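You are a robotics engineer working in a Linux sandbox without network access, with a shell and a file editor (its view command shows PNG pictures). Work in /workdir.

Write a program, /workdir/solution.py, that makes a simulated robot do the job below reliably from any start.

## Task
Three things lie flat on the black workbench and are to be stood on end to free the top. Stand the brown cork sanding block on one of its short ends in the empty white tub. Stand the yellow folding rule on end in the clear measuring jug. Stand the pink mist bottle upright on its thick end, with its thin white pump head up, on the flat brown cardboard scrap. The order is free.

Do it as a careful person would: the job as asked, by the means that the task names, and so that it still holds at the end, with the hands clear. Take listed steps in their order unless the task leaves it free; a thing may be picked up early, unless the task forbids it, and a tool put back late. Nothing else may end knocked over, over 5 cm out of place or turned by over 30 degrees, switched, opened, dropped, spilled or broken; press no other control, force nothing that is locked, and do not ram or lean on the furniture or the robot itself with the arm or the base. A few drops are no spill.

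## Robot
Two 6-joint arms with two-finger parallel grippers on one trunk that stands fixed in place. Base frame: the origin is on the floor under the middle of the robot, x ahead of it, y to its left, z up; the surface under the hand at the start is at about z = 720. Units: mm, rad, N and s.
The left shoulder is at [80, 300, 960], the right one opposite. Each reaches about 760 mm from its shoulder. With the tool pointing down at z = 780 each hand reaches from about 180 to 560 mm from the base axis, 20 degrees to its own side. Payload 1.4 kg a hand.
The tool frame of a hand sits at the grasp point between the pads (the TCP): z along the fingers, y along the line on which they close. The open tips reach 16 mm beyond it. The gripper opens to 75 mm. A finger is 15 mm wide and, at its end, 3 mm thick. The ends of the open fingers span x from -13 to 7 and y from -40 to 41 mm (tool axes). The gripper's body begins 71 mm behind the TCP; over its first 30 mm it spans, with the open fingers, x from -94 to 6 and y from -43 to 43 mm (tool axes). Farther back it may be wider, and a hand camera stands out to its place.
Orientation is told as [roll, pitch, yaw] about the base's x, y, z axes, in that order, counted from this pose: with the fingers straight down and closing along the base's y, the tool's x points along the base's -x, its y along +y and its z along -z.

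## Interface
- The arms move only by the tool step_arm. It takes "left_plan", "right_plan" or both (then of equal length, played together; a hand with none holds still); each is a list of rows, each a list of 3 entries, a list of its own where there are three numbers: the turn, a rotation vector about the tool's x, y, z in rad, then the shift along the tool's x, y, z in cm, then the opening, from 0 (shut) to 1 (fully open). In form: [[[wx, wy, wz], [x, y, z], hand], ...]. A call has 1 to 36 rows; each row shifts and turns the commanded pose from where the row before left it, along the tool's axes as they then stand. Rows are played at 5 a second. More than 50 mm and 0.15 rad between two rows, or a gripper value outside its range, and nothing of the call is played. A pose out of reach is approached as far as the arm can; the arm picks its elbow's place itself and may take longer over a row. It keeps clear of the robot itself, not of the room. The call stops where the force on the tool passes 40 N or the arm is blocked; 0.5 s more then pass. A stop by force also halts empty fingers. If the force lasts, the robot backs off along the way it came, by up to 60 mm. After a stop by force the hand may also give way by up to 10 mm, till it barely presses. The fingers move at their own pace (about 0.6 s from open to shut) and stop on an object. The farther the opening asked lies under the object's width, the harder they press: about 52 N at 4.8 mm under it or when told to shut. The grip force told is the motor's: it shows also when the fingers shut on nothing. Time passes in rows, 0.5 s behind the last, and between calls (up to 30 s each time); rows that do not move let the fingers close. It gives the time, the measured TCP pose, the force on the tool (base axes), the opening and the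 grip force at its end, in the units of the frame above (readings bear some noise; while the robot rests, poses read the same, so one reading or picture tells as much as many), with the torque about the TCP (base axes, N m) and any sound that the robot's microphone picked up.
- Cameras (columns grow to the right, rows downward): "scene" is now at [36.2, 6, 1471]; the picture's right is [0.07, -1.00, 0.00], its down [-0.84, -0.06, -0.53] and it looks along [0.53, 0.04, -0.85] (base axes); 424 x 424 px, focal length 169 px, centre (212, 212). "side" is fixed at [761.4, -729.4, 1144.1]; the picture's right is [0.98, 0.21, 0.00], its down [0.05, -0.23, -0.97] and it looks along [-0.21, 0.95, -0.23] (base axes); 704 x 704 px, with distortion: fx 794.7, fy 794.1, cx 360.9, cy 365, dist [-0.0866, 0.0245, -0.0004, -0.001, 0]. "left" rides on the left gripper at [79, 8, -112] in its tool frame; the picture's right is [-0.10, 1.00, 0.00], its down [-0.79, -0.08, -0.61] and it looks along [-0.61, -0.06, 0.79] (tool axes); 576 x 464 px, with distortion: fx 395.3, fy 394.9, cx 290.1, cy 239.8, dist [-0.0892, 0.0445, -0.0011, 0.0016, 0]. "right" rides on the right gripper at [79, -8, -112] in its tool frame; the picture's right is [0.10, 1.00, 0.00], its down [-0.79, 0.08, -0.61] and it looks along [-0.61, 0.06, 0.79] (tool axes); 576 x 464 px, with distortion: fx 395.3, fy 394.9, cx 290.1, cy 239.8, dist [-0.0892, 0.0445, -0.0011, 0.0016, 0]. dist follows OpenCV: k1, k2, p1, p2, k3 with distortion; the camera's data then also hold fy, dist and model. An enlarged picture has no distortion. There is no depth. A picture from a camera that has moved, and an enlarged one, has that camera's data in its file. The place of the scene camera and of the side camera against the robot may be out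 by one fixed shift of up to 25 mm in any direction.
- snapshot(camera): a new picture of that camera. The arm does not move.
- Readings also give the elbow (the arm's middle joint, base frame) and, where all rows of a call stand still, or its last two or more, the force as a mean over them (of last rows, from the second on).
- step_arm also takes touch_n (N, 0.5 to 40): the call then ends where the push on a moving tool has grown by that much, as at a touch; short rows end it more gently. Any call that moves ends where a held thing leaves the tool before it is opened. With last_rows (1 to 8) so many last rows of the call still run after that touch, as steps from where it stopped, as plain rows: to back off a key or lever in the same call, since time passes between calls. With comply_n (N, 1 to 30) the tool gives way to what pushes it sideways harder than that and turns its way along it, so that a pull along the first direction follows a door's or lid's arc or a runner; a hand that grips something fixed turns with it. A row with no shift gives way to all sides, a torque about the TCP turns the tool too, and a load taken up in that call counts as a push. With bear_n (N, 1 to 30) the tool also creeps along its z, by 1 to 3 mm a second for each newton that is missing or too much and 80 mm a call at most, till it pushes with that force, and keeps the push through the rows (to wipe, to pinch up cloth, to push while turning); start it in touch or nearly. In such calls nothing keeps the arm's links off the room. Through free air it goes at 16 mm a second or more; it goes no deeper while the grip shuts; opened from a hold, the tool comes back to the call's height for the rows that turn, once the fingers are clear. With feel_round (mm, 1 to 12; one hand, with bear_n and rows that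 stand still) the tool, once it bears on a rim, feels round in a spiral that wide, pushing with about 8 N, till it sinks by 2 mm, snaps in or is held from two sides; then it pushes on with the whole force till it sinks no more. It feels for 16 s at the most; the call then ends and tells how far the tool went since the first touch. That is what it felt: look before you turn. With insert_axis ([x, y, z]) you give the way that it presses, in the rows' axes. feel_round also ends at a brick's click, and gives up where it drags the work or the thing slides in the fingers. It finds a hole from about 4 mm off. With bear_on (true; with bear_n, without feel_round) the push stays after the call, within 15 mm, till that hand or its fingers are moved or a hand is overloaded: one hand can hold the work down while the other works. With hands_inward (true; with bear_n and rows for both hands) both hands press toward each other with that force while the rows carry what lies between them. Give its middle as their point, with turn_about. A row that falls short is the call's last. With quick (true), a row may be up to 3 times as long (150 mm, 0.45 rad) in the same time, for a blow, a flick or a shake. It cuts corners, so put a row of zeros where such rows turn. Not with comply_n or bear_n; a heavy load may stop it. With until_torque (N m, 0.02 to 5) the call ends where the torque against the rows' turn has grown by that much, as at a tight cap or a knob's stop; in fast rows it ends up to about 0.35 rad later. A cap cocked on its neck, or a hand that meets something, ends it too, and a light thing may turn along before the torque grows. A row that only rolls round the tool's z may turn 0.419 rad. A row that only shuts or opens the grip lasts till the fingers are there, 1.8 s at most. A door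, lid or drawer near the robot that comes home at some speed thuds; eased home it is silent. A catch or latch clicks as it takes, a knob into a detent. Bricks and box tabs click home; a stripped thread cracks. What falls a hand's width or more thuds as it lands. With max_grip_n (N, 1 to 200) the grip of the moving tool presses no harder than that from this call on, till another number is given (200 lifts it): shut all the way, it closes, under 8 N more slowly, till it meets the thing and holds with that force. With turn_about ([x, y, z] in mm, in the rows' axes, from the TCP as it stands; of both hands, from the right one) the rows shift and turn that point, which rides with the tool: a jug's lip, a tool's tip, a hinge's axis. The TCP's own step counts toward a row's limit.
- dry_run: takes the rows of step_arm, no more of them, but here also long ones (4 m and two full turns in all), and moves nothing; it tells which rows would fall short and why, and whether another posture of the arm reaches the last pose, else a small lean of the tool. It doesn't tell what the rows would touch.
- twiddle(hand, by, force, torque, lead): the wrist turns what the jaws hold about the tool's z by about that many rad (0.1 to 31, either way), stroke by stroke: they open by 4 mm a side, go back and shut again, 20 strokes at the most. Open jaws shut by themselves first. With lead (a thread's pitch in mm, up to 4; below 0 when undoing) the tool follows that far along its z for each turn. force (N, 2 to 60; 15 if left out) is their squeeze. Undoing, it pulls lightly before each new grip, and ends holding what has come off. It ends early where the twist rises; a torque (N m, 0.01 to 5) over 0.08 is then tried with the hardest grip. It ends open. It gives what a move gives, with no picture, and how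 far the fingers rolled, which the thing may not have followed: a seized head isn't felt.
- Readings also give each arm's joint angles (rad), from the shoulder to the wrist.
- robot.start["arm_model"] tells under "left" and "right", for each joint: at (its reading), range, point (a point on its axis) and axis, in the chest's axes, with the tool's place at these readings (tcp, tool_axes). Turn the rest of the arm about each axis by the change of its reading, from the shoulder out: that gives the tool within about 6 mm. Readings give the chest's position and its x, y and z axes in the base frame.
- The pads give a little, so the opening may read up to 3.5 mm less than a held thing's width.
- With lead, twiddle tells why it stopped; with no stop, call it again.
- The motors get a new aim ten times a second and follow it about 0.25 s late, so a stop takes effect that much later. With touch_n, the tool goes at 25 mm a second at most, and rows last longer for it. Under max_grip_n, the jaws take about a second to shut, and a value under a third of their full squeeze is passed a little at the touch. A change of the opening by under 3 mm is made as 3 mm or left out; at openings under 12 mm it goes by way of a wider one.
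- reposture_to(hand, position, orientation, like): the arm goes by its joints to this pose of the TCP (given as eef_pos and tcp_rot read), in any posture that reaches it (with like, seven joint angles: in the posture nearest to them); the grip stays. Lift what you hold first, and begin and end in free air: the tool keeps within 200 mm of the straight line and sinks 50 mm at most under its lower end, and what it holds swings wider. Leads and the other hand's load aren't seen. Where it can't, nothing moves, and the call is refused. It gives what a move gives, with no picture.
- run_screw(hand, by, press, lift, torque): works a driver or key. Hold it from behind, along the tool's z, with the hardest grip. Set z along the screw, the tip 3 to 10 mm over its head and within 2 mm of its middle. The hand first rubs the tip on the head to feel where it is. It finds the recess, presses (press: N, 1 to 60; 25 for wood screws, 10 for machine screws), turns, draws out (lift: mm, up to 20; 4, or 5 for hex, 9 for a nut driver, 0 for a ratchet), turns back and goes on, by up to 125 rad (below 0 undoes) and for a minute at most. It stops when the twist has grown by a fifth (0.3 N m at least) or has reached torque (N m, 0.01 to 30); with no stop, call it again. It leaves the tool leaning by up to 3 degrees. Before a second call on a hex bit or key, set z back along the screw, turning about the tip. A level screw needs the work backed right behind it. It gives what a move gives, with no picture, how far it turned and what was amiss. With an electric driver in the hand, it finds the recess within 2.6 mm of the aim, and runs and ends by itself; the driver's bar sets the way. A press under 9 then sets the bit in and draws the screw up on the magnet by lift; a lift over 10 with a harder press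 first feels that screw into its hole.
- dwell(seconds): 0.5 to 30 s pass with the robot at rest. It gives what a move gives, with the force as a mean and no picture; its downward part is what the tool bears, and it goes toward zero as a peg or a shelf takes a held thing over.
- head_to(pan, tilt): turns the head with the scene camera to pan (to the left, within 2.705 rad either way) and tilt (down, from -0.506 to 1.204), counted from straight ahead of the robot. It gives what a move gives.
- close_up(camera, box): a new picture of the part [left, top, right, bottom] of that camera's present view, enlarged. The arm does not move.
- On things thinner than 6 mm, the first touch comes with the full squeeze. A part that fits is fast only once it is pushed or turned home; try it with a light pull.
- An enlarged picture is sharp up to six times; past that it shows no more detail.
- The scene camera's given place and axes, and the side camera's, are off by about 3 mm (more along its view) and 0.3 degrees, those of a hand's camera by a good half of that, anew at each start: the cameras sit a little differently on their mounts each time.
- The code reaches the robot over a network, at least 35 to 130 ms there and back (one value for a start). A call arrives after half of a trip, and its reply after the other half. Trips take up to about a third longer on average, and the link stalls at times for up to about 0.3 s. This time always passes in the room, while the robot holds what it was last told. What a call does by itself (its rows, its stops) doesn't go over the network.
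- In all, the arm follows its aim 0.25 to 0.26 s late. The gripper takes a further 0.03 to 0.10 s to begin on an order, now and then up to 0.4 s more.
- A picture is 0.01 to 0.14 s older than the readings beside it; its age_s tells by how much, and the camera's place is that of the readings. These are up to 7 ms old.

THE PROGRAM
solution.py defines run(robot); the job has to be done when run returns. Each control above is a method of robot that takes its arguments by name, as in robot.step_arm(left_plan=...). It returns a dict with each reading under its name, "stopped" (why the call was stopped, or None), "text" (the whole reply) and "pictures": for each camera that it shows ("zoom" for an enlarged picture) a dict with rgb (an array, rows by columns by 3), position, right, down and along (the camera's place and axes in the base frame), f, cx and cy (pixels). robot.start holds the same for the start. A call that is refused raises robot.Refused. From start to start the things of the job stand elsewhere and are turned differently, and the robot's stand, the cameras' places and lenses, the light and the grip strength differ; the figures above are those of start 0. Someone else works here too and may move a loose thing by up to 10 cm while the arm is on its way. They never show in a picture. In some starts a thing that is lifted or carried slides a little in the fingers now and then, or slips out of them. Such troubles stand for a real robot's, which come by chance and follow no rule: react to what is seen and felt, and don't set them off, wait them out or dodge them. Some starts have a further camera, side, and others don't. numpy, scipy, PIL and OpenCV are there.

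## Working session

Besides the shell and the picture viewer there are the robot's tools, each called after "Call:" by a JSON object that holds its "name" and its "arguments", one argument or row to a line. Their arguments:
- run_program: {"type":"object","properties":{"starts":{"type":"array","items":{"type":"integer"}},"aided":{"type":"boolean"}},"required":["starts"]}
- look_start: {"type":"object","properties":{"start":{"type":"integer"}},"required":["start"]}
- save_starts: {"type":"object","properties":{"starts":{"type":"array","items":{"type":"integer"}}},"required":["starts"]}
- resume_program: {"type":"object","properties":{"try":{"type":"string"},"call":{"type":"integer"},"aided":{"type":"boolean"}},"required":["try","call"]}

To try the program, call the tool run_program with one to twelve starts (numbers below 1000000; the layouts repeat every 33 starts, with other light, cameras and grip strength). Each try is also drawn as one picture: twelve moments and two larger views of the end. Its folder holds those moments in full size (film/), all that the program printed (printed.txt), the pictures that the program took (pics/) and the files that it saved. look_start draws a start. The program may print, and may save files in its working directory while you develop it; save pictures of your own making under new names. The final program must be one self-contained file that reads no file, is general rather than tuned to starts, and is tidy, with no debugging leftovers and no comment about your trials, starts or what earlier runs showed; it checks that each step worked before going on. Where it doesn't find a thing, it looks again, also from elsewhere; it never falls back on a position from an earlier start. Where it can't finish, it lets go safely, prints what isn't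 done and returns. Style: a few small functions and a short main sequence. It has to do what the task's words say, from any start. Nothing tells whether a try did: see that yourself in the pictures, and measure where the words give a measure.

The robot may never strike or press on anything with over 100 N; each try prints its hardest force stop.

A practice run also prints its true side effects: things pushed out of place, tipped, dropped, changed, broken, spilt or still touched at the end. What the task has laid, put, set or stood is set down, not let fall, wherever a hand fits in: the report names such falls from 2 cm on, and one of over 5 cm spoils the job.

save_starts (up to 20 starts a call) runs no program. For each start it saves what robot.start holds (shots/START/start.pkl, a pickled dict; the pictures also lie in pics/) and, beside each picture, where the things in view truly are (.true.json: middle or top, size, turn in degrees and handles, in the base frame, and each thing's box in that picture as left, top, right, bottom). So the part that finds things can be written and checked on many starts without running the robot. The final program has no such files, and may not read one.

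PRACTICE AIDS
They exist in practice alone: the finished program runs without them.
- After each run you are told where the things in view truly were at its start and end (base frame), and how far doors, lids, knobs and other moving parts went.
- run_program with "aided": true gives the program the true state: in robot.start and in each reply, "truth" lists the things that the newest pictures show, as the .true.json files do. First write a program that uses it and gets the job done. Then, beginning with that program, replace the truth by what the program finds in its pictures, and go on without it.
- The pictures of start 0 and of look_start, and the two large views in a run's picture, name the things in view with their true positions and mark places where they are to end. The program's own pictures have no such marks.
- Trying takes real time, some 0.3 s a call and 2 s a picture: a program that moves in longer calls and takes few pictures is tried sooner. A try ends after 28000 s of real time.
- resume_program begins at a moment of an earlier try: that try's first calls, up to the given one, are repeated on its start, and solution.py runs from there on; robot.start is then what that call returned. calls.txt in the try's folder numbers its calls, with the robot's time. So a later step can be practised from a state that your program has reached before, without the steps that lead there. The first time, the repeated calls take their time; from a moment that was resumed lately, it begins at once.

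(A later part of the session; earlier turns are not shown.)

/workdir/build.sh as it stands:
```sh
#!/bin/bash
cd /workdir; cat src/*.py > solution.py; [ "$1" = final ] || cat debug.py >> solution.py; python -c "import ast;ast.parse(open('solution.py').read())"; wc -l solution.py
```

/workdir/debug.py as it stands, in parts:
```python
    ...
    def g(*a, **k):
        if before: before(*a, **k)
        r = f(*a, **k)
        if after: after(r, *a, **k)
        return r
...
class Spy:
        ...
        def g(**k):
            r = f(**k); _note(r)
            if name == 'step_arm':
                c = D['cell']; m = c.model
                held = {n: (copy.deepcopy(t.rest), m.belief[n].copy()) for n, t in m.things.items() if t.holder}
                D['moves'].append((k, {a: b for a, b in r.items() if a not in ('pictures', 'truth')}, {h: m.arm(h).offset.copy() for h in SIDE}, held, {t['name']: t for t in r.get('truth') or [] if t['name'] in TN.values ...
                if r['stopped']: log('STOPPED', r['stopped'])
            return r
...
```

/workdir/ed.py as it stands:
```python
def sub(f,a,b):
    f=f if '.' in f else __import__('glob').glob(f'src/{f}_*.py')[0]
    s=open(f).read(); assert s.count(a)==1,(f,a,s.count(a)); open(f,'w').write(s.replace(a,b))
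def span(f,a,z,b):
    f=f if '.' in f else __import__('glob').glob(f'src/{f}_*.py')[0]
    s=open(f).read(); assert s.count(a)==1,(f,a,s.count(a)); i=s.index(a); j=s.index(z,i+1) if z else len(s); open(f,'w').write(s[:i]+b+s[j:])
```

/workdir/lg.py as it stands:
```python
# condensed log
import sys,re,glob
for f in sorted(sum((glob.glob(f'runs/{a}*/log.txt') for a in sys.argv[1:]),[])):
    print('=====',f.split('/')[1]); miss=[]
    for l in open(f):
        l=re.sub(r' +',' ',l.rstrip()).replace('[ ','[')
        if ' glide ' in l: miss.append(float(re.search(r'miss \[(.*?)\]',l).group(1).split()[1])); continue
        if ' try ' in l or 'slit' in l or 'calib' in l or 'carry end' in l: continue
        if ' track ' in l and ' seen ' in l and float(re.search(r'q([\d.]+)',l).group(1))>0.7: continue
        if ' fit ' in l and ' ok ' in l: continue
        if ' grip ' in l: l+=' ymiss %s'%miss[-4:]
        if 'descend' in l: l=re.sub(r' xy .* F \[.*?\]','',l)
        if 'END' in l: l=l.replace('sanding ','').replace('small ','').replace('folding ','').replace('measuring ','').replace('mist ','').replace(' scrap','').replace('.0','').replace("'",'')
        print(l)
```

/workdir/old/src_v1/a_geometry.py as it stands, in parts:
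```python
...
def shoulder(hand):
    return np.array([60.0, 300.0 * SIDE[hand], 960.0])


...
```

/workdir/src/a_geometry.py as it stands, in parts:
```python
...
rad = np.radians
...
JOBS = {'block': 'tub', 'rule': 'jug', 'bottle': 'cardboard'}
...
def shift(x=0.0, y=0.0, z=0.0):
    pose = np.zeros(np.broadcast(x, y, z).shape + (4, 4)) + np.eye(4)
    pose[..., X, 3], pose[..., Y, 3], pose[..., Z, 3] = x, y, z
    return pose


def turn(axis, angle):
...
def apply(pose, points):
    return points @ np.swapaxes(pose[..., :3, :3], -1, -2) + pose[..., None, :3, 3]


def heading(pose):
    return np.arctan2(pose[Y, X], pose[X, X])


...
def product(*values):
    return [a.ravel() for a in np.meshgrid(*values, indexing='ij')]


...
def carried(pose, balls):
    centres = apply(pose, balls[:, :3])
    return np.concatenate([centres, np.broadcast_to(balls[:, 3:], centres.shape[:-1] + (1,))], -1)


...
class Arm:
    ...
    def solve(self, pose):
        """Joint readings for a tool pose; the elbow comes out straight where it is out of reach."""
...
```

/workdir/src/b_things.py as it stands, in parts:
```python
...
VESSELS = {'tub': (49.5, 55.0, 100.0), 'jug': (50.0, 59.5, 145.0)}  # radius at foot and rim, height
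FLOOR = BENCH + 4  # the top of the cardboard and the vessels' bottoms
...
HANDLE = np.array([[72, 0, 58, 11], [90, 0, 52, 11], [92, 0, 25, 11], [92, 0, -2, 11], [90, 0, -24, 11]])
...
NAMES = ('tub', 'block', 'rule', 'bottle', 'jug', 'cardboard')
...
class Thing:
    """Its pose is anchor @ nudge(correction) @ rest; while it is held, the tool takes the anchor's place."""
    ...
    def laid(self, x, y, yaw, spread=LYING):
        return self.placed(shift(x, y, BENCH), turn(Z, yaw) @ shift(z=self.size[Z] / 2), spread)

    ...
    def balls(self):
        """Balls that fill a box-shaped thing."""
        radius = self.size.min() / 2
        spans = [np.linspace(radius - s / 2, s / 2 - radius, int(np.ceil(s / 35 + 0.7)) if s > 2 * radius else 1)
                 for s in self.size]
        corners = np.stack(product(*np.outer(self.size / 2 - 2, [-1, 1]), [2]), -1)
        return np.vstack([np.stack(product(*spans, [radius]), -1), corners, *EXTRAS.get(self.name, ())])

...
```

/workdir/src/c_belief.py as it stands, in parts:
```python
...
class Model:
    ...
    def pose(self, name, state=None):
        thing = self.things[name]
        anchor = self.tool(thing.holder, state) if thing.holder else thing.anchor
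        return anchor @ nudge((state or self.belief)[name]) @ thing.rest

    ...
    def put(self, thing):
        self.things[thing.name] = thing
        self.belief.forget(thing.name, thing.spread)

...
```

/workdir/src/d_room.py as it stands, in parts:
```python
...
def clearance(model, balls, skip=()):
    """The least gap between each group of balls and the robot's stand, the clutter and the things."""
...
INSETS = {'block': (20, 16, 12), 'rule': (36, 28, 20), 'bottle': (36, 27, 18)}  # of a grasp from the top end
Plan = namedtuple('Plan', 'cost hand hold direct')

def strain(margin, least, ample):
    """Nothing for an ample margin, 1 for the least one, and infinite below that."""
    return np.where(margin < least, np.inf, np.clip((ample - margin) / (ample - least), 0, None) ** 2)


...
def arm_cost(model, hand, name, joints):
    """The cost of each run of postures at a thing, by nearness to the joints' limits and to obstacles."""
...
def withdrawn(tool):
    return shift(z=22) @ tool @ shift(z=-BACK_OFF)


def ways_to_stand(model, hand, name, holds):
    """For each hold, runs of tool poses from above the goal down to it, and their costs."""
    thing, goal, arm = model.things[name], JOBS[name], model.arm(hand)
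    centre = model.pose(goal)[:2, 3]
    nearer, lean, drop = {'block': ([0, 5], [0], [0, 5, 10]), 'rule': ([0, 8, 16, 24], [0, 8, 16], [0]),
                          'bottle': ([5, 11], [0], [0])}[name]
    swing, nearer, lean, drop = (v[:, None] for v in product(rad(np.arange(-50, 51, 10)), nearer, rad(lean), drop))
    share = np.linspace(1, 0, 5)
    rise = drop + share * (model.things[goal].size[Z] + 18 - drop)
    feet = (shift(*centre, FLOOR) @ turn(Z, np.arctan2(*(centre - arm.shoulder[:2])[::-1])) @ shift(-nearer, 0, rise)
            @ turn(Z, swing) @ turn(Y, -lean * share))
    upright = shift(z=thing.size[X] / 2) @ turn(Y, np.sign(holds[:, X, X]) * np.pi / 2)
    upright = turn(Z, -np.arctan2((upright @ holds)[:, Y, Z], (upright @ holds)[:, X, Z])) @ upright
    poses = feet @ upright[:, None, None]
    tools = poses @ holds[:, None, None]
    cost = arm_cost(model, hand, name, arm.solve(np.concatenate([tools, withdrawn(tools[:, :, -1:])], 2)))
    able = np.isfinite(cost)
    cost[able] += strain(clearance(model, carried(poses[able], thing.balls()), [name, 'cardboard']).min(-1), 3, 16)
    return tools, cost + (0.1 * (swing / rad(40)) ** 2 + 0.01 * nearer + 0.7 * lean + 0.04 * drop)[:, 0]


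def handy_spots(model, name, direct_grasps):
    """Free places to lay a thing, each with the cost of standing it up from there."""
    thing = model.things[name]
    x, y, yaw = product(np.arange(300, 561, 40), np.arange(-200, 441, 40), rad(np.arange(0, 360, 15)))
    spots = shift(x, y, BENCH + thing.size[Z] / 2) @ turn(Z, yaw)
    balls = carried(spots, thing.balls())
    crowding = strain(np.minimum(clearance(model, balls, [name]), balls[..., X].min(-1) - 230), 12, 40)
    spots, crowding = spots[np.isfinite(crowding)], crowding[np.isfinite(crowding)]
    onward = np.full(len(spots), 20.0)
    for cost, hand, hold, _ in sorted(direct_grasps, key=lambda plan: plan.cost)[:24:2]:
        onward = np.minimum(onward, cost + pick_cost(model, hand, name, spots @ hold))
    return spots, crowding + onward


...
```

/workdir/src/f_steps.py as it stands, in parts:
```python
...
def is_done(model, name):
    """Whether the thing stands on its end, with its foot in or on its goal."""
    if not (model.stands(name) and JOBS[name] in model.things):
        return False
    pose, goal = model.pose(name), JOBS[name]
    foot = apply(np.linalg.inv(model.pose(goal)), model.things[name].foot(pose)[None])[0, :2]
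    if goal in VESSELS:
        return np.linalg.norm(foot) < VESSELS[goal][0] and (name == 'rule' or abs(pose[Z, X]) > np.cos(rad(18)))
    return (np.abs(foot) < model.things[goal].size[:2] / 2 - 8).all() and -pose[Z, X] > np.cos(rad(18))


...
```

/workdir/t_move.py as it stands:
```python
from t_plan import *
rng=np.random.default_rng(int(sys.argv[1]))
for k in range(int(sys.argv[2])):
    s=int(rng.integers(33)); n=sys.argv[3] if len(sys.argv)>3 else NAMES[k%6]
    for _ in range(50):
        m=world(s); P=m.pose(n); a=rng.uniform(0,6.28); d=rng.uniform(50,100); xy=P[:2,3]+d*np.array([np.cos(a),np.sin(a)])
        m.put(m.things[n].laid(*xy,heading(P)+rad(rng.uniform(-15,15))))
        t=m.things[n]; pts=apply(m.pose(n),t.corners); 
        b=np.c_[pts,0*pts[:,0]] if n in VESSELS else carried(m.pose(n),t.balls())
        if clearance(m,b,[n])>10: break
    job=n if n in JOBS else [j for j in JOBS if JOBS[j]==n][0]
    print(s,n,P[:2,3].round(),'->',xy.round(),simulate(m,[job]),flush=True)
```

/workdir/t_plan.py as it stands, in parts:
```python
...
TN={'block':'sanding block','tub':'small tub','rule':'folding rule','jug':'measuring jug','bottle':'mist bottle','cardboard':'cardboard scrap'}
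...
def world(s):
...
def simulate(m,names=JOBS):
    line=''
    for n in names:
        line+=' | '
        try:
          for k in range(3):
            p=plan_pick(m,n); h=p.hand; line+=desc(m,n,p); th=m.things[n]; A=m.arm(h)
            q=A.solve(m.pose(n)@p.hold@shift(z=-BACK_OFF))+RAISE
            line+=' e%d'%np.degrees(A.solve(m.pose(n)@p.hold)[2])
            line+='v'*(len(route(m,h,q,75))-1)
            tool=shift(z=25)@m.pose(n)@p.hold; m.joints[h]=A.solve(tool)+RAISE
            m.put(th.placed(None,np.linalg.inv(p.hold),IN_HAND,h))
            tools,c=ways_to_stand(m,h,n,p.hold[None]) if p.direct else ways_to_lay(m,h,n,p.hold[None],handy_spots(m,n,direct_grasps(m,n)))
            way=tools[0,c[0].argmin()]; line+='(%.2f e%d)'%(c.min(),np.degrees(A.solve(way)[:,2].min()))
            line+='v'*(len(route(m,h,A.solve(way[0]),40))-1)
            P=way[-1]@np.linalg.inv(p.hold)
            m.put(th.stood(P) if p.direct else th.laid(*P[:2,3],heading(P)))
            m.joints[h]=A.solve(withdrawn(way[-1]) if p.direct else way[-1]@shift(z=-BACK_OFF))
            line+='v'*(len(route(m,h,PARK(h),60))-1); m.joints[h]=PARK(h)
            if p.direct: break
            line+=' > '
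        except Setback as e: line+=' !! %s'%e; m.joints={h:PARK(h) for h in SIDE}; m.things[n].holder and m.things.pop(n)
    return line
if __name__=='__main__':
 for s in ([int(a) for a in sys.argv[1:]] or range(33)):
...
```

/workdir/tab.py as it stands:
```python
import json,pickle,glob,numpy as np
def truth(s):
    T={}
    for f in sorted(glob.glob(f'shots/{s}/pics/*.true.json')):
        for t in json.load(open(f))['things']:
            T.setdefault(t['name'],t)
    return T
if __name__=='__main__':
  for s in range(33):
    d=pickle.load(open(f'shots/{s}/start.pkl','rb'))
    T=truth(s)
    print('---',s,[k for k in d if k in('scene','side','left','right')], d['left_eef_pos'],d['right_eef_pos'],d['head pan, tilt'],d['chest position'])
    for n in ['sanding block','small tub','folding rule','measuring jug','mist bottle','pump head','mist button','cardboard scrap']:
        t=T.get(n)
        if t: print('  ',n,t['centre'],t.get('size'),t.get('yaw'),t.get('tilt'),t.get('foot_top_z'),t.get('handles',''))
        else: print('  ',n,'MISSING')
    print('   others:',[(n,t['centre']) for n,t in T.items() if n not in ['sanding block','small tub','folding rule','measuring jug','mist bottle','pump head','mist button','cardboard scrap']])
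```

Call:
{"name": "run_program", "arguments": {
  "starts": [114,122,131],
  "aided": true
}}

```text
start 114: the program ran to its end; ended at 580 s after 453 calls; force stops 0; side effects: none; picture: runs/018_start114/film.png
truly, at the start (base frame, mm): sanding block middle [442.0, 68.0, 735.0], turned 156.0 degrees; small tub middle [599.0, -74.0, 770.0], turned 109.0 degrees; folding rule middle [541.0, 413.0, 737.0], turned -179.0 degrees; measuring jug middle [638.0, 118.0, 792.0], turned -84.0 degrees; mist bottle middle [350.0, -54.0, 737.0], turned 0.0 degrees; cardboard scrap middle [389.0, 269.0, 722.0], turned -130.0 degrees; waxing sponge middle [450.0, -340.0, 735.0]; tin of wax middle [455.0, -230.0, 740.0], turned -90.0 degrees; lid middle [445.0, -440.0, 768.0], turned -90.0 degrees; body butter jar middle [445.0, -440.0, 745.0], turned -90.0 degrees; comb middle [535.0, -340.0, 722.0], turned -85.0 degrees; mist button middle [350.0, -136.0, 737.0], slid to -0.0 (shut 0.0, open 5.0); spray cleaner trigger middle [625.0, -250.0, 900.0], turned to -0.0 degrees (shut 0.0, open 20.0); spray cleaner middle [630.0, -280.0, 832.0], turned -80.0 degrees; pump head middle [350.0, -68.0, 737.0], turned 0.0 degrees; lid middle [445.0, -550.0, 864.0], turned -90.0 degrees
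truly, at the end (base frame, mm): sanding block middle [603.0, -72.0, 779.0], turned 80.0 degrees; small tub middle [602.0, -72.0, 770.0], turned 108.0 degrees; folding rule middle [639.0, 131.0, 841.0], turned -44.0 degrees; measuring jug middle [638.0, 118.0, 792.0], turned -84.0 degrees; mist bottle middle [390.0, 271.0, 778.0], turned -119.0 degrees; cardboard scrap middle [389.0, 269.0, 722.0], turned -130.0 degrees; lid middle [445.0, -550.0, 864.0], turned -90.0 degrees; hair spray can middle [445.0, -550.0, 797.0], turned -90.0 degrees; mist button middle [390.0, 271.0, 860.0], slid to -0.0 (shut 0.0, open 5.0); lid middle [445.0, -440.0, 768.0], turned -90.0 degrees; pump head middle [390.0, 271.0, 792.0], turned -119.0 degrees; body butter jar middle [445.0, -440.0, 745.0], turned -90.0 degrees; waxing sponge middle [450.0, -340.0, 735.0]; lid middle [535.0, -565.0, 794.0], turned -90.0 degrees; oil dropper bottle middle [535.0, -565.0, 760.0], turned -90.0 degrees; small scrubbing brush middle [445.0, 743.0, 737.0], turned 2.0 degrees
truly, parts that move: mist button slides from 0 (shut) to 5 (open) mm: -0 at the start, -0 to -0 on the way, -0 at the end; spray cleaner trigger turns from 0 (shut) to 20 (open) degrees: -0 at the start, -0 to -0 on the way, -0 at the end; plywood drawer slides from 0 (shut) to 190 (open) mm: 0 at the start, 0 to 0 on the way, 0 at the end
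advance: the block is not under the hand

start 122: the program ran to its end; ended at 607 s after 446 calls; force stops 0; side effects: none; picture: runs/018_start122/film.png
truly, at the start (base frame, mm): sanding block middle [487.0, 82.0, 735.0], turned 17.0 degrees; small tub middle [553.0, -55.0, 770.0], turned -136.0 degrees; folding rule middle [633.0, 319.0, 737.0], turned 52.0 degrees; measuring jug middle [759.0, 18.0, 792.0], turned -49.0 degrees; mist bottle middle [400.0, -54.0, 737.0], turned 0.0 degrees; cardboard scrap middle [459.0, 253.0, 722.0], turned -41.0 degrees; waxing sponge middle [500.0, -340.0, 735.0]; tin of wax middle [505.0, -230.0, 740.0], turned -90.0 degrees; lid middle [495.0, -440.0, 768.0], turned -90.0 degrees; mist button middle [400.0, -136.0, 737.0], slid to -0.0 (shut 0.0, open 5.0); body butter jar middle [495.0, -440.0, 745.0], turned -90.0 degrees; pump head middle [400.0, -68.0, 737.0], turned 0.0 degrees; comb middle [585.0, -340.0, 722.0], turned -85.0 degrees; lid middle [495.0, -550.0, 864.0], turned -90.0 degrees; spray cleaner trigger middle [675.0, -250.0, 900.0], turned to -0.0 degrees (shut 0.0, open 20.0); hair spray can middle [495.0, -550.0, 797.0], turned -90.0 degrees
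truly, at the end (base frame, mm): sanding block middle [565.0, -51.0, 779.0], turned 143.0 degrees; small tub middle [558.0, -53.0, 770.0], turned -142.0 degrees; folding rule middle [759.0, 29.0, 841.0], turned 153.0 degrees; measuring jug middle [759.0, 18.0, 792.0], turned -49.0 degrees; mist bottle middle [462.0, 255.0, 778.0], turned -126.0 degrees; cardboard scrap middle [459.0, 253.0, 722.0], turned -41.0 degrees; lid middle [495.0, -550.0, 864.0], turned -90.0 degrees; hair spray can middle [495.0, -550.0, 797.0], turned -90.0 degrees; lid middle [495.0, -440.0, 768.0], turned -90.0 degrees; mist button middle [462.0, 255.0, 860.0], slid to -0.0 (shut 0.0, open 5.0); body butter jar middle [495.0, -440.0, 745.0], turned -90.0 degrees; pump head middle [462.0, 255.0, 792.0], turned -126.0 degrees; waxing sponge middle [500.0, -340.0, 735.0]; lid middle [585.0, -565.0, 794.0], turned -90.0 degrees; oil dropper bottle middle [585.0, -565.0, 760.0], turned -90.0 degrees; small scrubbing brush middle [495.0, 743.0, 737.0], turned 2.0 degrees
truly, parts that move: mist button slides from 0 (shut) to 5 (open) mm: -0 at the start, -0 to -0 on the way, -0 at the end; spray cleaner trigger turns from 0 (shut) to 20 (open) degrees: -0 at the start, -0 to -0 on the way, -0 at the end; plywood drawer slides from 0 (shut) to 190 (open) mm: 0 at the start, 0 to 0 on the way, 0 at the end
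advance: the block is not under the hand

start 131: the program ran to its end; ended at 538 s after 417 calls; force stops 0; side effects: none; picture: runs/018_start131/film.png
truly, at the start (base frame, mm): sanding block middle [423.0, 2.0, 735.0], turned 103.0 degrees; small tub middle [727.0, -66.0, 770.0], turned 180.0 degrees; folding rule middle [556.0, 406.0, 737.0], turned -114.0 degrees; measuring jug middle [728.0, 127.0, 792.0], turned 18.0 degrees; mist bottle middle [350.0, -54.0, 737.0], turned 0.0 degrees; cardboard scrap middle [419.0, 142.0, 722.0], turned -44.0 degrees; waxing sponge middle [450.0, -340.0, 735.0]; tin of wax middle [455.0, -230.0, 740.0], turned -90.0 degrees; lid middle [445.0, -440.0, 768.0], turned -90.0 degrees; body butter jar middle [445.0, -440.0, 745.0], turned -90.0 degrees; comb middle [535.0, -340.0, 722.0], turned -85.0 degrees; mist button middle [350.0, -136.0, 737.0], slid to -0.0 (shut 0.0, open 5.0); pump head middle [350.0, -68.0, 737.0], turned 0.0 degrees; spray cleaner middle [630.0, -280.0, 832.0], turned -80.0 degrees; lid middle [445.0, -550.0, 864.0], turned -90.0 degrees; hair spray can middle [445.0, -550.0, 797.0], turned -90.0 degrees
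truly, at the end (base frame, mm): sanding block middle [728.0, -64.0, 779.0], turned 141.0 degrees; small tub middle [727.0, -66.0, 770.0], turned 180.0 degrees; folding rule middle [720.0, 123.0, 841.0], turned 36.0 degrees; measuring jug middle [728.0, 127.0, 792.0], turned 18.0 degrees; mist bottle middle [420.0, 147.0, 778.0], turned -128.0 degrees; cardboard scrap middle [417.0, 148.0, 722.0], turned -40.0 degrees; lid middle [445.0, -550.0, 864.0], turned -90.0 degrees; hair spray can middle [445.0, -550.0, 797.0], turned -90.0 degrees; lid middle [445.0, -440.0, 768.0], turned -90.0 degrees; body butter jar middle [445.0, -440.0, 745.0], turned -90.0 degrees; waxing sponge middle [450.0, -340.0, 735.0]; lid middle [535.0, -565.0, 794.0], turned -90.0 degrees; oil dropper bottle middle [535.0, -565.0, 760.0], turned -90.0 degrees; small scrubbing brush middle [445.0, 743.0, 737.0], turned 2.0 degrees; mist button middle [420.0, 147.0, 860.0], slid to -0.0 (shut 0.0, open 5.0); tin of wax middle [455.0, -230.0, 740.0], turned -90.0 degrees
truly, parts that move: mist button slides from 0 (shut) to 5 (open) mm: -0 at the start, -0 to -0 on the way, -0 at the end; spray cleaner trigger turns from 0 (shut) to 20 (open) degrees: -0 at the start, -0 to -0 on the way, -0 at the end; plywood drawer slides from 0 (shut) to 190 (open) mm: 0 at the start, 0 to 0 on the way, 0 at the end
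advance: the right arm did not get through (stopped in row 14 (right hand): the held thing left the tool; the commanded pose is now the measured one)
advance: the block is not under the hand
advance: there is no way to set the block down
advance: the left arm did not get through (stopped in row 8 (left hand): the held thing left the tool; the commanded pose is now the measured one)
```

```bash
cd /workdir; python lg.py 018 | grep -v -E "PLAN rule|grip rule|fit (left|right) (tub|jug|card)" | sed -E 's/lag z \[[^]]*\]//; s/np.float64//g' | cut -c1-150
```

```text
===== 018_start114
[29 p17] PLAN block right direct a35 b0 u49 c0.30 [441.6 71.1]
[42 p22] grip block width 61.0 ymiss [0.6, 0.1, -2.7, 2.3]
[45 p24] INJECT block 0
[65 p28] descend 1.2  err [4.9 2.4 0.6] tilt 68/69
[74 p33] PLAN block right fetch a20 b-10 u37 c2.68 [614.1 -72.3]
[79 p36] fit right block NO q0.00 s0 err [4. 0.7 -5.5] tilt 69/69
[79 p36] track right block None q0.00 s0 err [4. 0.7 -5.5] tilt 69/69
[87 p38] grip block width 63.4 ymiss [-0.6, 1.4, -0.4, 0.4]
[104 p44] descend 0.9  err [0.2 0.4 0.1] tilt 1/0
[112 p48] PLAN block right direct a35 b0 u49 c0.30 [461.5 40.9]
[118 p51] TRUTH sanding block [461.0, 39.0, 735.0] -> [448.0, -20.0, 735.0] 151.0 0
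[119 p52] track right block moved q1.00 s1 err [-0.1 0.6 0. ] tilt 0/0
[119 p52] SETBACK the block is not under the hand
[124 p54] PLAN block left fetch a-10 b0 u18 c1.57 [447.8 -19.1]
[136 p59] grip block width 61.1 ymiss [0.6, 0.4, 1.0, 0.1]
[153 p65] descend 0.8  err [-1.5 -0.4 1. ] tilt 1/0
[160 p69] PLAN block right direct a30 b0 u49 c0.35 [421.2 80.8]
[173 p74] grip block width 61.0 ymiss [-0.7, -0.7, 0.8, -1.4]
[196 p80] descend -1.4  err [2.7 0.6 -2.1] tilt 92/89
[235 p96] descend -4.1  err [0.5 5.3 -3.2] tilt 1/1
[283 p112] descend -1.4  err [2.2 1.1 -1.7] tilt 91/89
[293 p118] PLAN bottle right direct a25 b0 u-30 c0.69 [349.9 -53.5]
[307 p123] grip bottle width 34.6 ymiss [0.9, -4.6, -4.2, -2.7]
[310 p125] INJECT bottle 1
[324 p129] descend -1.1  err [-1. -0.6 2.2] tilt 1/89
[335 p136] PLAN bottle right direct a30 b0 u-22 c0.10 [432.2 230.4]
[340 p139] fit right bottle NO q0.00 s0 err [-2.8 -1.6 4. ] tilt 0/89
[340 p139] track right bottle None q0.00 s0 err [-2.8 -1.6 4. ] tilt 0/89
[348 p141] grip bottle width 34.3 ymiss [-0.0, -0.4, -0.0, 0.1]
[351 p143] INJECT bottle 0
[363 p147] descend 4.6  err [-4.7 -0.3 3.9] tilt 26/63
[366 p149] TRUTH mist bottle [413.0, 256.0, 780.0] -> [420.0, 252.0, 778.0] 150.0 34
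[367 p149] TRUTH mist bottle [420.0, 252.0, 778.0] -> [446.0, 240.0, 740.0] -40.0 93
[374 p154] fit scene bottle NO q0.35 s10 err [-37.7 15.7 32.2] tilt 93/63
[375 p155] find bottle True err [-0.2 0.8 -3. ] tilt 93/0
[375 p155] PLAN bottle left fetch a0 b0 u0 c1.30 [444.3 242.1]
[388 p160] grip bottle width 34.2 ymiss [0.6, 0.2, -0.1, 0.4]
[404 p166] descend 2.0  err [-2.2 -1.6 1. ] tilt 89/0
[413 p172] PLAN bottle right direct a30 b0 u-22 c0.10 [339.3 119.8]
[426 p177] grip bottle width 34.3 ymiss [-0.1, 2.4, -3.2, -0.9]
[442 p183] descend 4.9  err [-2.5 1. 4.2] tilt 2/89
[453 p190] END {block: ([603, -72, 779], 90), tub: ([602, -72, 770], 0), rule: ([639, 131, 841], 90), jug: ([638, 118, 792], 0), bottle: ([390, 271, 7
===== 018_start122
[29 p17] PLAN block left fetch a-5 b0 u-17 c1.52 [486.7 80.7]
[34 p20] TRUTH sanding block [487.0, 82.0, 735.0] -> [538.0, 54.0, 735.0] 18.0 0
[35 p21] track left block moved q0.99 s2 err [1.7 -2.3 -0. ] tilt 0/0
[35 p21] SETBACK the block is not under the hand
[39 p23] PLAN block left fetch a-10 b-10 u-18 c1.81 [539.1 51.8]
[52 p28] grip block width 63.7 ymiss [-0.7, -1.3, 0.8, 0.3]
[69 p34] descend -0.1  err [-1.1 -4.3 0.2] tilt 0/0
[71 p36] fit scene rule NO q0.43 s0 err [-0.7 -2.7 0. ] tilt 0/0
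[71 p36] fit scene rule NO q0.53 s0 err [-0.7 -2.7 0. ] tilt 0/0
[76 p38] PLAN block left direct a35 b0 u49 c0.31 [341.6 122.7]
[88 p43] grip block width 61.1 ymiss [-0.5, 0.3, 0.5, 0.9]
[91 p45] INJECT block 0
[110 p49] descend 2.2  err [0.8 -4.4 1.5] tilt 69/69
[113 p51] TRUTH sanding block [556.0, -55.0, 781.0] -> [563.0, -58.0, 780.0] -41.0 66
[113 p51] TRUTH small tub [552.0, -52.0, 770.0] -> [559.0, -55.0, 770.0] -143.0 0
[117 p53] fit scene tub NO q0.47 s0 err [-5.7 -2.6 0.3] tilt 0/0
[117 p53] fit scene tub NO q0.47 s0 err [-5.7 -2.6 0.3] tilt 0/0
[118 p54] PLAN block right fetch a40 b15 u40 c3.96 [567.2 -62.7]
[132 p59] grip block width 62.4 ymiss [0.4, -0.7, -0.6, -1.0]
[148 p65] descend 2.4  err [-2.8 -0.6 0.8] tilt 1/1
[155 p69] PLAN block right direct a15 b0 u46 c0.63 [352. -200.7]
[168 p74] grip block width 61.4 ymiss [1.1, 1.1, 0.1, -0.3]
[193 p80] descend -1.0  err [1.2 0.9 -2.4] tilt 92/88
[233 p96] descend -0.2  err [2.3 0.1 -3.4] tilt 2/0
[279 p112] descend 2.7  err [2.3 -2.8 1.6] tilt 92/89
[282 p114] TRUTH folding rule [754.0, 30.0, 843.0] -> [760.0, 29.0, 842.0] 158.0 90
[289 p118] PLAN bottle right direct a25 b0 u-30 c0.25 [399.9 -53. ]
[302 p123] grip bottle width 34.3 ymiss [1.0, -1.2, -3.0, 1.6]
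[305 p125] INJECT bottle 1
[318 p129] descend 1.3  err [0.4 0.6 5.3] tilt 1/90
[329 p136] PLAN bottle right direct a30 b0 u-22 c0.10 [416.1 203.7]
[334 p139] fit right bottle NO q0.00 s0 err [-1.9 -1.3 4. ] tilt 0/89
[334 p139] track right bottle None q0.00 s0 err [-1.9 -1.3 4. ] tilt 0/89
[342 p141] grip bottle width 34.3 ymiss [0.1, -1.1, -1.0, -1.1]
[345 p143] INJECT bottle 0
[357 p147] descend 4.6  err [-2.3 0.5 3.8] tilt 26/63
[360 p149] TRUTH mist bottle [482.0, 234.0, 780.0] -> [489.0, 229.0, 778.0] 143.0 35
[362 p149] TRUTH mist bottle [485.0, 226.0, 779.0] -> [508.0, 207.0, 740.0] -41.0 93
[368 p154] fit scene bottle NO q0.22 s4 err [-28.3 27.5 32.1] tilt 93/63
[369 p155] find bottle True err [2.3 0.4 -3. ] tilt 93/0
[369 p155] PLAN bottle left fetch a-5 b0 u-28 c1.34 [509.5 209.3]
[382 p160] grip bottle width 34.3 ymiss [0.6, 2.0, -1.8, -0.8]
[398 p166] descend 3.8  err [-0.1 -0.6 2.9] tilt 91/0
[407 p172] PLAN bottle right direct a30 b0 u-22 c0.10 [342.2 -40.9]
[419 p177] grip bottle width 34.3 ymiss [-0.9, 1.1, 0.8, -0.3]
[435 p183] descend 6.6  err [-1.3 0.2 5.8] tilt 2/89
[446 p190] END {block: ([565, -51, 779], 90), tub: ([558, -53, 770], 0), rule: ([759, 29, 841], 90), jug: ([759, 18, 792], 0), bottle: ([462, 255, 778
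===== 018_start131
[29 p17] PLAN block right direct a20 b0 u-47 c0.56 [421. 2.5]
[42 p22] grip block width 61.0 ymiss [-0.5, 2.3, 4.4, -1.1]
[45 p24] INJECT block 0
[46 p24] STOPPED stopped in row 14 (right hand): the held thing left the tool; the commanded pose is now the measured one
[46 p24] SETBACK the right arm did not get through (stopped in row 14 (right hand): the held thing left the tool; the commanded pose is now the measur
[52 p27] find block True err [0.3 3.8 -0. ] tilt 0/0
[52 p27] PLAN block left fetch a-35 b5 u39 c2.08 [633.3 16.8]
[65 p32] grip block width 62.8 ymiss [-0.8, 0.2, -0.0, -0.2]
[81 p38] descend 2.8  err [0. 1.6 2. ] tilt 1/0
[88 p42] PLAN block right direct a20 b0 u47 c0.56 [539.6 -80.7]
[94 p45] TRUTH sanding block [539.0, -82.0, 735.0] -> [488.0, -29.0, 735.0] 134.0 0
[95 p46] track right block moved q0.99 s0 err [0.8 1. -0. ] tilt 0/0
[95 p46] SETBACK the block is not under the hand
[100 p48] PLAN block right direct a20 b0 u47 c0.61 [488.9 -28. ]
[114 p53] grip block width 61.1 ymiss [0.5, 0.3, -0.6, -2.5]
[117 p55] SETBACK there is no way to set the block down
[124 p55] descend 1.0  err [1.1 1. 0.4] tilt 11/10
[125 p55] TRUTH sanding block [498.0, -34.0, 745.0] -> [501.0, -37.0, 735.0] 133.0 0
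[130 p57] PLAN block right direct a15 b0 u46 c0.69 [501.2 -36. ]
[143 p62] grip block width 61.1 ymiss [-0.2, -0.5, -0.1, 1.5]
[171 p72] descend 2.8  err [-1.9 1.8 1.2] tilt 91/89
[221 p88] descend -2.8  err [4.8 -0.6 -3. ] tilt 91/89
[231 p94] PLAN bottle right direct a25 b0 u-30 c0.83 [350.7 -51.6]
[246 p99] grip bottle width 34.3 ymiss [0.3, -2.2, -1.6, -1.3]
[249 p101] INJECT bottle 1
[263 p105] descend -0.3  err [-1.6 1.6 3.1] tilt 4/88
[274 p112] PLAN bottle right direct a35 b0 u-22 c0.14 [381.2 102.1]
[287 p117] grip bottle width 34.3 ymiss [-0.0, 0.1, -0.1, 0.0]
[290 p119] INJECT bottle 0
[302 p123] descend 5.1  err [-3.6 2. 4.5] tilt 27/63
[305 p125] TRUTH mist bottle [444.0, 125.0, 780.0] -> [450.0, 120.0, 778.0] 140.0 35
[306 p125] TRUTH mist bottle [450.0, 120.0, 778.0] -> [451.0, 113.0, 778.0] 128.0 35
[307 p125] TRUTH mist bottle [451.0, 113.0, 778.0] -> [470.0, 107.0, 741.0] -39.0 94
[307 p125] SOUND heard: thud
[313 p130] fit scene bottle NO q0.53 s8 err [-29.6 20. 31. ] tilt 94/63
[314 p131] find bottle True err [0.8 2.2 -3.9] tilt 94/0
[314 p131] PLAN bottle left fetch a-5 b0 u-13 c1.31 [469.2 110.3]
[319 p134] fit scene cardboard NO q0.55 s0 err [1.9 -2. 0.1] tilt 0/0
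[319 p134] fit scene cardboard NO q0.55 s0 err [1.9 -2. 0.1] tilt 0/0
[327 p136] grip bottle width 34.2 ymiss [-0.2, 0.0, 0.0, 0.6]
[328 p136] STOPPED stopped in row 8 (left hand): the held thing left the tool; the commanded pose is now the measured one
[328 p136] SETBACK the left arm did not get through (stopped in row 8 (left hand): the held thing left the tool; the commanded pose is now the measure
[338 p141] find bottle True err [0.7 1.6 -3. ] tilt 93/0
[338 p141] PLAN bottle left fetch a-5 b0 u-13 c1.31 [471. 100.8]
[351 p146] grip bottle width 34.3 ymiss [0.5, 0.9, 1.3, 0.1]
[367 p152] descend 2.1  err [-1. -1. 1.1] tilt 90/0
[376 p158] PLAN bottle right direct a30 b0 u-22 c0.10 [380.8 -1.6]
[390 p163] grip bottle width 34.2 ymiss [0.4, 1.0, 2.2, -1.3]
[406 p169] descend 4.0  err [-2. 1.4 3.3] tilt 1/89
[417 p176] END {block: ([728, -64, 779], 90), tub: ([727, -66, 770], 0), rule: ([720, 123, 841], 90), jug: ([728, 127, 792], 0), bottle: ([420, 147, 7
```

```bash
cd /workdir && pkill -f t_move.py; python - <<'EOF'
from t_plan import *
R=[]
for s in range(33):
    T=truth(s); b=np.array(T['mist bottle']['centre'][:2])
    R.append([*b]+[v for n in('block','tub','rule','jug','cardboard') for v in T[TN[n]]['centre'][:2]])
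R=np.array(R)
for i,n in enumerate(('block','tub','rule','jug','cardboard')):
    P=R[:,2+2*i:4+2*i]; rel=P-R[:,:2]
    d=np.minimum(*[np.hypot(P[:,0]-80,P[:,1]-y) for y in(300,-300)])
    print(n,'abs',P.min(0),P.max(0),'rel',rel.min(0),rel.max(0),'shoulder dist',np.sort(d)[-6:].round(),'base',np.sort(np.hypot(*P.T))[-4:].round())
print(sorted(set(map(tuple,R[:,:2].astype(int).tolist()))))
im=np.full((700,900,3),255,np.uint8)
for i,c in enumerate([(0,100,200),(0,0,0),(0,180,180),(200,100,0),(0,160,0)]):
    for r in R:
        x,y=r[2+2*i:4+2*i]-r[:2]; cv2.circle(im,(int(600-y),int(550-x)),4,c,-1)
cv2.circle(im,(600,550),6,(255,0,255),-1); cv2.imwrite('m.png',im)
EOF
```

```text
block abs [ 423. -152.] [641. 186.] rel [ 51. -48.] [241. 190.] shoulder dist [572. 574. 576. 579. 590. 596.] base [609. 614. 615. 649.]
tub abs [ 463. -208.] [769.   2.] rel [ 113. -104.] [377.   6.] shoulder dist [691. 705. 706. 710. 722. 728.] base [761. 762. 772. 772.]
rule abs [426. 103.] [677. 447.] rel [ 67. 207.] [277. 467.] shoulder dist [571. 580. 583. 598. 598. 599.] base [751. 754. 755. 760.]
jug abs [638. -20.] [812. 253.] rel [254.  72.] [421. 257.] shoulder dist [744. 751. 753. 754. 756. 761.] base [808. 808. 812. 821.]
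cardboard abs [389.  79.] [601. 368.] rel [ 31. 147.] [151. 372.] shoulder dist [440. 452. 462. 463. 475. 526.] base [595. 599. 626. 643.]
[(350, -54), (350, -4), (400, -104), (400, -54), (400, -4), (450, -54), (450, -4)]
```

View /workdir/m.png

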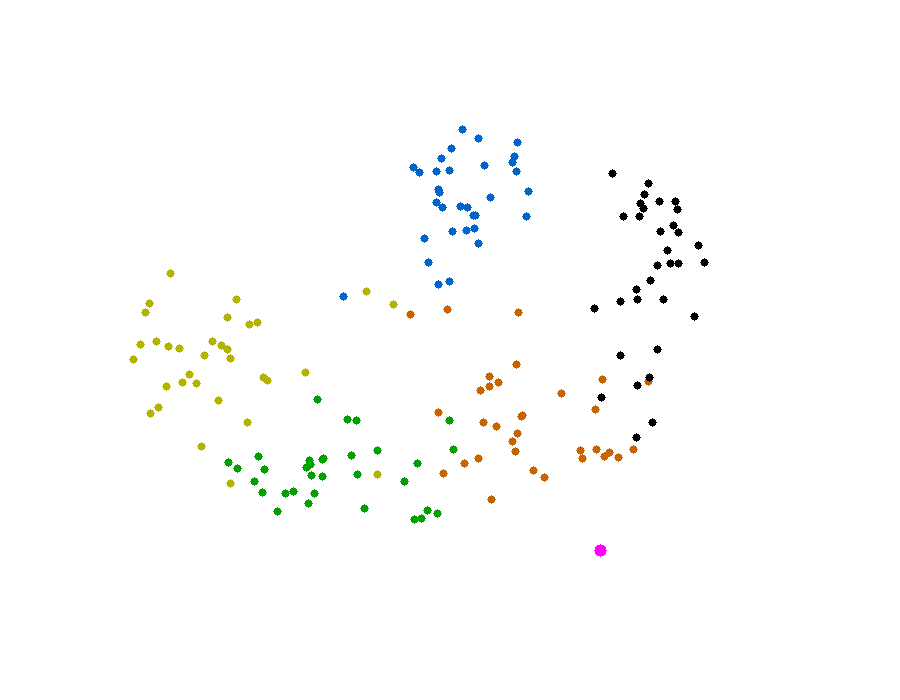

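```bash
cd /workdir && cat > t_syn.py <<'EOF'
from t_plan import *
TR=[truth(s) for s in range(33)]
def synth(seed):
    rng=np.random.default_rng(seed); s=int(rng.integers(33)); m=world(s); b=np.array(TR[s]['mist bottle']['centre'][:2])
    for n in NAMES:
        if n!='bottle': del m.things[n]
    for n in ('jug','tub','rule','block','cardboard'):
        for k in range(500):
            T=TR[rng.integers(33)]; xy=b+np.array(T[TN[n]]['centre'][:2])-T['mist bottle']['centre'][:2]+rng.uniform(-25,25,2)
            d=min(np.hypot(xy[0]-80,xy[1]-y) for y in(300,-300))
            if d>(762 if n in VESSELS else 602): continue
            yaw=rng.uniform(-np.pi,np.pi); xy=xy-15*(n=='jug')*np.array([np.cos(yaw),np.sin(yaw)])
            m.put(Thing(n).laid(*xy,yaw)); t=m.things[n]; pts=apply(m.pose(n),t.corners)
            bl=np.c_[pts,0*pts[:,0]] if n in VESSELS else carried(m.pose(n),t.balls())
            if n=='jug': bl=np.vstack([bl,carried(m.pose(n),HANDLE)])
            if clearance(m,bl,[n])>12: break
        else: return None
    return m
if __name__=='__main__':
  seeds=range(int(sys.argv[2]),int(sys.argv[3])) if sys.argv[1]=='r' else map(int,sys.argv[1:])
  for seed in seeds:
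    m=synth(seed)
    if m is None: continue
    where=' '.join('%s(%d,%d,%d)'%(n[:2],*m.pose(n)[:2,3],np.degrees(heading(m.pose(n)))) for n in NAMES)
    line=simulate(m); print(seed,line,where if '!!' in line else '',flush=True)
EOF
python - <<'EOF'
from t_plan import *
# smallest gaps in the real layouts
G=[]
for s in range(33):
    m=world(s); g=[]
    for n in ('block','rule','bottle'):
        g.append(clearance(m,carried(m.pose(n),m.things[n].balls()),[n]))
    G.append(g)
print(np.sort(np.array(G),0)[:8].T)
EOF
(OMP_NUM_THREADS=1 nohup python t_syn.py r 0 110 > p1.txt 2>&1 &); (OMP_NUM_THREADS=1 nohup python t_syn.py r 110 220 > p2.txt 2>&1 &); sleep 560; cat p1.txt p2.txt | wc -l; grep -h '!!' p1.txt p2.txt
```

```text
[[12.8 13.6 14.  15.4 16.5 17.1 18.7 22. ]
 [11.5 20.7 20.9 23.  26.5 28.  31.5 31.9]
 [12.7 13.6 15.6 16.5 18.3 22.2 24.4 25.9]]
107
```

```bash
cd /workdir && sleep 570; cat p1.txt p2.txt | wc -l; grep -h '!!' p1.txt p2.txt; cat p1.txt p2.txt | awk '{m=0; for(i=1;i<=NF;i++) if($i ~ /^c[0-9]/){v=substr($i,2)+0; if(v>m)m=v}; if(m>3.6) print}' | cut -c1-230
```

```text
220
59  | l* a-25 b-15 u5 c5.82 e23(1.89 e43)v > r a10 b0 u-45 c1.88 e110(1.75 e28)vv | l a0 b0 u81 c1.33 e29(0.24 e41)vv | l* a0 b0 u0 c1.53 e51(0.33 e77)v > l a35 b0 u-22 c0.33 e54(0.23 e115)vv 
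86  | l* a-10 b0 u18 c4.46 e45(3.23 e75)v > r a5 b0 u-44 c3.23 e101(3.09 e23)vv | l a15 b0 u-84 c0.48 e57(0.32 e41)vv | r* a-10 b0 u-2 c1.41 e48(0.20 e57)vv > l a30 b0 u-22 c0.20 e50(0.15 e108)vv 
101  | l* a-40 b10 u40 c6.22 e71v(4.50 e103)v > r a5 b0 u-44 c4.50 e109(4.36 e14)vv | l* a15 b-10 u3 c1.43 e43(0.01 e69)v > l a10 b0 u-83 c0.01 e97(0.00 e53)vv | r* a0 b0 u0 c1.37 e50(0.17 e48)v > l a30 b0 u-22 c0.17 e56(0.12 e108
126  | r* a5 b-10 u-1 c6.16 e42v(4.65 e100)vv > r a5 b0 u-44 c4.65 e82(4.51 e13)vv | l* a-25 b0 u5 c1.44 e52(0.15 e62)vv > l a0 b0 u-81 c0.15 e61(0.10 e45)vv | r a30 b0 u-22 c0.39 e102(0.05 e60)vv 
191  | l* a-15 b-15 u-19 c6.21 e16(1.10 e91)v > r a10 b0 u45 c1.10 e47(0.97 e36)vv | l* a-15 b0 u-3 c1.39 e47(0.16 e50)v > l a0 b0 u-81 c0.16 e59(0.11 e44)vv | r a30 b0 u-22 c0.39 e102(0.05 e53)vv 
203  | l* a0 b-10 u0 c4.79 e48(3.34 e66)v > r a5 b0 u-44 c3.34 e58(3.20 e22)vv | l* a20 b10 u51 c1.86 e43(0.33 e108)vv > l a0 b0 u-81 c0.33 e50(0.28 e43)vv | r a25 b0 u-30 c0.32 e86(0.10 e41)vv 
211  | r* a-25 b5 u-38 c4.13 e47v(2.76 e101)v > r a5 b0 u-44 c2.76 e108(2.62 e27)vv | l a20 b0 u-93 c0.22 e74(0.10 e48)vv | l* a0 b0 u0 c1.33 e51(0.13 e50) > r a25 b0 u-30 c0.13 e51v(0.06 e44)vv 
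```

```bash
cd /workdir && python - <<'EOF'
from ed import *
span('d','def ways_to_stand(','def handy_spots(','''def ways_to_stand(model, hand, name, holds):
    """For each hold, runs of tool poses from above the goal down to it, and their costs."""
    thing, goal, arm = model.things[name], JOBS[name], model.arm(hand)
    centre, share = model.pose(goal)[:2, 3], np.linspace(1, 0, 5)
    swing, nearer, lean, drop = (values[:, None] for values in product(rad(np.arange(-50, 51, 10)), *LEEWAY[name]))
    rise = drop + share * (model.things[goal].size[Z] + 18 - drop)
    lean = rad(lean) * np.maximum(share, name == 'block')  # the block rocks upright when it is let go
    feet = (shift(*centre, FLOOR) @ turn(Z, np.arctan2(*(centre - arm.shoulder[:2])[::-1])) @ shift(-nearer, 0, rise)
            @ turn(Z, swing) @ turn(Y, -lean))
    upright = shift(z=thing.size[X] / 2) @ turn(Y, np.sign(holds[:, X, X]) * np.pi / 2)
    upright = turn(Z, -np.arctan2((upright @ holds)[:, Y, Z], (upright @ holds)[:, X, Z])) @ upright
    poses = feet @ upright[:, None, None]
    tools = poses @ holds[:, None, None]
    cost = arm_cost(model, hand, name, arm.solve(np.concatenate([tools, withdrawn(tools[:, :, -1:])], 2)))
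    able = np.isfinite(cost)
    cost[able] += strain(clearance(model, carried(poses[able], thing.balls()), [name, 'cardboard']).min(-1), 3, 16)
    return tools, cost + (0.1 * (swing / rad(40)) ** 2 + 0.01 * nearer + 0.04 * drop)[:, 0] + lean @ [0.7, 0, 0, 0, 3]


''')
sub('d',"Plan = namedtuple(","""# To save reach, a thing may come to its goal this much nearer to the robot, leaning by these degrees, or this high.
LEEWAY = {'block': ([0, 6], [0, 8], [0, 5, 10]), 'rule': ([0, 8, 16, 24], [0, 8, 16], [0]), 'bottle': ([5, 11], [0], [0])}
Plan = namedtuple(""")
sub('f',"(name == 'rule' or abs(pose[Z, X]) > np.cos(rad(18)))","(name == 'rule' or abs(pose[Z, X]) > np.cos(rad(12)))")
EOF
sed -i "s/line+='(%.2f e%d)'%(c.min(),np.degrees(A.solve(way)\[:,2\].min()))/line+='(%.2f e%d L%d)'%(c.min(),np.degrees(A.solve(way)[:,2].min()),p.direct*np.degrees(np.arccos(min(1,abs((way[-1]@np.linalg.inv(p.hold))[2,0])))+1e-3))/" t_plan.py
(python t_syn.py 59 86 101 126 203 211 | cut -c1-130 > p1.txt &) ; python t_plan.py 2 11 12 13 26 30 17 | cut -c1-130; sleep 3; cat p1.txt; ./build.sh
```

```text
 2 | l* a-20 b-5 u-37 c2.14 e47(0.81 e93 L0)v > r a15 b0 u-46 c0.81 e55(0.69 e36 L0)vv | l a-10 b0 u-79 c1.09 e31(0.13 e43 L0)vv |
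11 | l a25 b0 u-48 c1.56 e36v(0.79 e34 L0)vv | l* a-5 b0 u1 c1.26 e48(0.05 e51 L0)vv > l a0 b0 u-81 c0.05 e52(0.00 e45 L0)vv | r a
12 | l* a-5 b0 u-1 c1.91 e55(0.70 e87 L0)v > r a15 b0 u-46 c0.70 e48(0.58 e39 L0)vv | l a-10 b0 u-79 c1.20 e30(0.15 e45 L0)vv | r 
13 | l* a-30 b-10 u-39 c3.37 e40(1.56 e104 L0)v > r a20 b0 u-47 c1.56 e66(1.44 e36 L8)vv | l* a25 b10 u52 c2.14 e42(0.57 e77 L0)v 
26 | l* a0 b5 u0 c1.95 e51(0.71 e69 L0)v > r a15 b0 u46 c0.71 e55(0.59 e40 L0)vv | l* a0 b5 u0 c1.41 e44(0.15 e46 L0) > l a0 b0 u-
30 | l* a-20 b0 u37 c2.78 e47(1.49 e95 L0)v > r a10 b0 u-45 c1.49 e93(1.36 e34 L0)vv | l* a20 b15 u51 c1.88 e43(0.12 e68 L0)v > l 
17 | r* a-25 b0 u-21 c1.84 e46(0.54 e54 L0)v > r a20 b0 u-47 c0.54 e56(0.42 e43 L0)vv | l* a10 b-20 u49 c2.67 e42(0.65 e105 L0)v >
59  | l* a-5 b15 u31 c5.65 e22(1.68 e58 L0)vv > r a20 b0 u-47 c1.68 e63(1.55 e36 L8)vv | l a0 b0 u81 c1.33 e29(0.24 e41 L0)vv | l*
86  | l* a-10 b0 u18 c3.56 e45(2.33 e75 L0)v > r a15 b0 u-46 c2.33 e92(2.21 e35 L8)vv | l a15 b0 u-84 c0.48 e57(0.32 e41 L0)vv | r
101  | l* a-40 b10 u40 c4.30 e71v(2.59 e103 L0)v > r a15 b0 u-46 c2.59 e108(2.47 e29 L8)vv | l* a15 b-10 u3 c1.43 e43(0.01 e69 L0)
126  | r* a5 b-10 u-1 c4.13 e42v(2.62 e100 L0)vv > r a15 b0 u-46 c2.62 e70(2.50 e29 L8)vv | l* a-25 b0 u5 c1.44 e52(0.15 e62 L0)vv
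203  | l* a0 b-10 u0 c3.70 e48(2.26 e66 L0)v > r a15 b0 u-46 c2.26 e60(2.14 e34 L8)vv | l* a20 b10 u51 c1.86 e43(0.33 e108 L0)vv >
211  | r* a-25 b5 u-38 c3.42 e47v(2.05 e112 L0)vv > r a20 b0 u-47 c2.05 e101(1.92 e30 L8)vv | l a20 b0 u-93 c0.22 e74(0.10 e48 L0)
1318 solution.py
```

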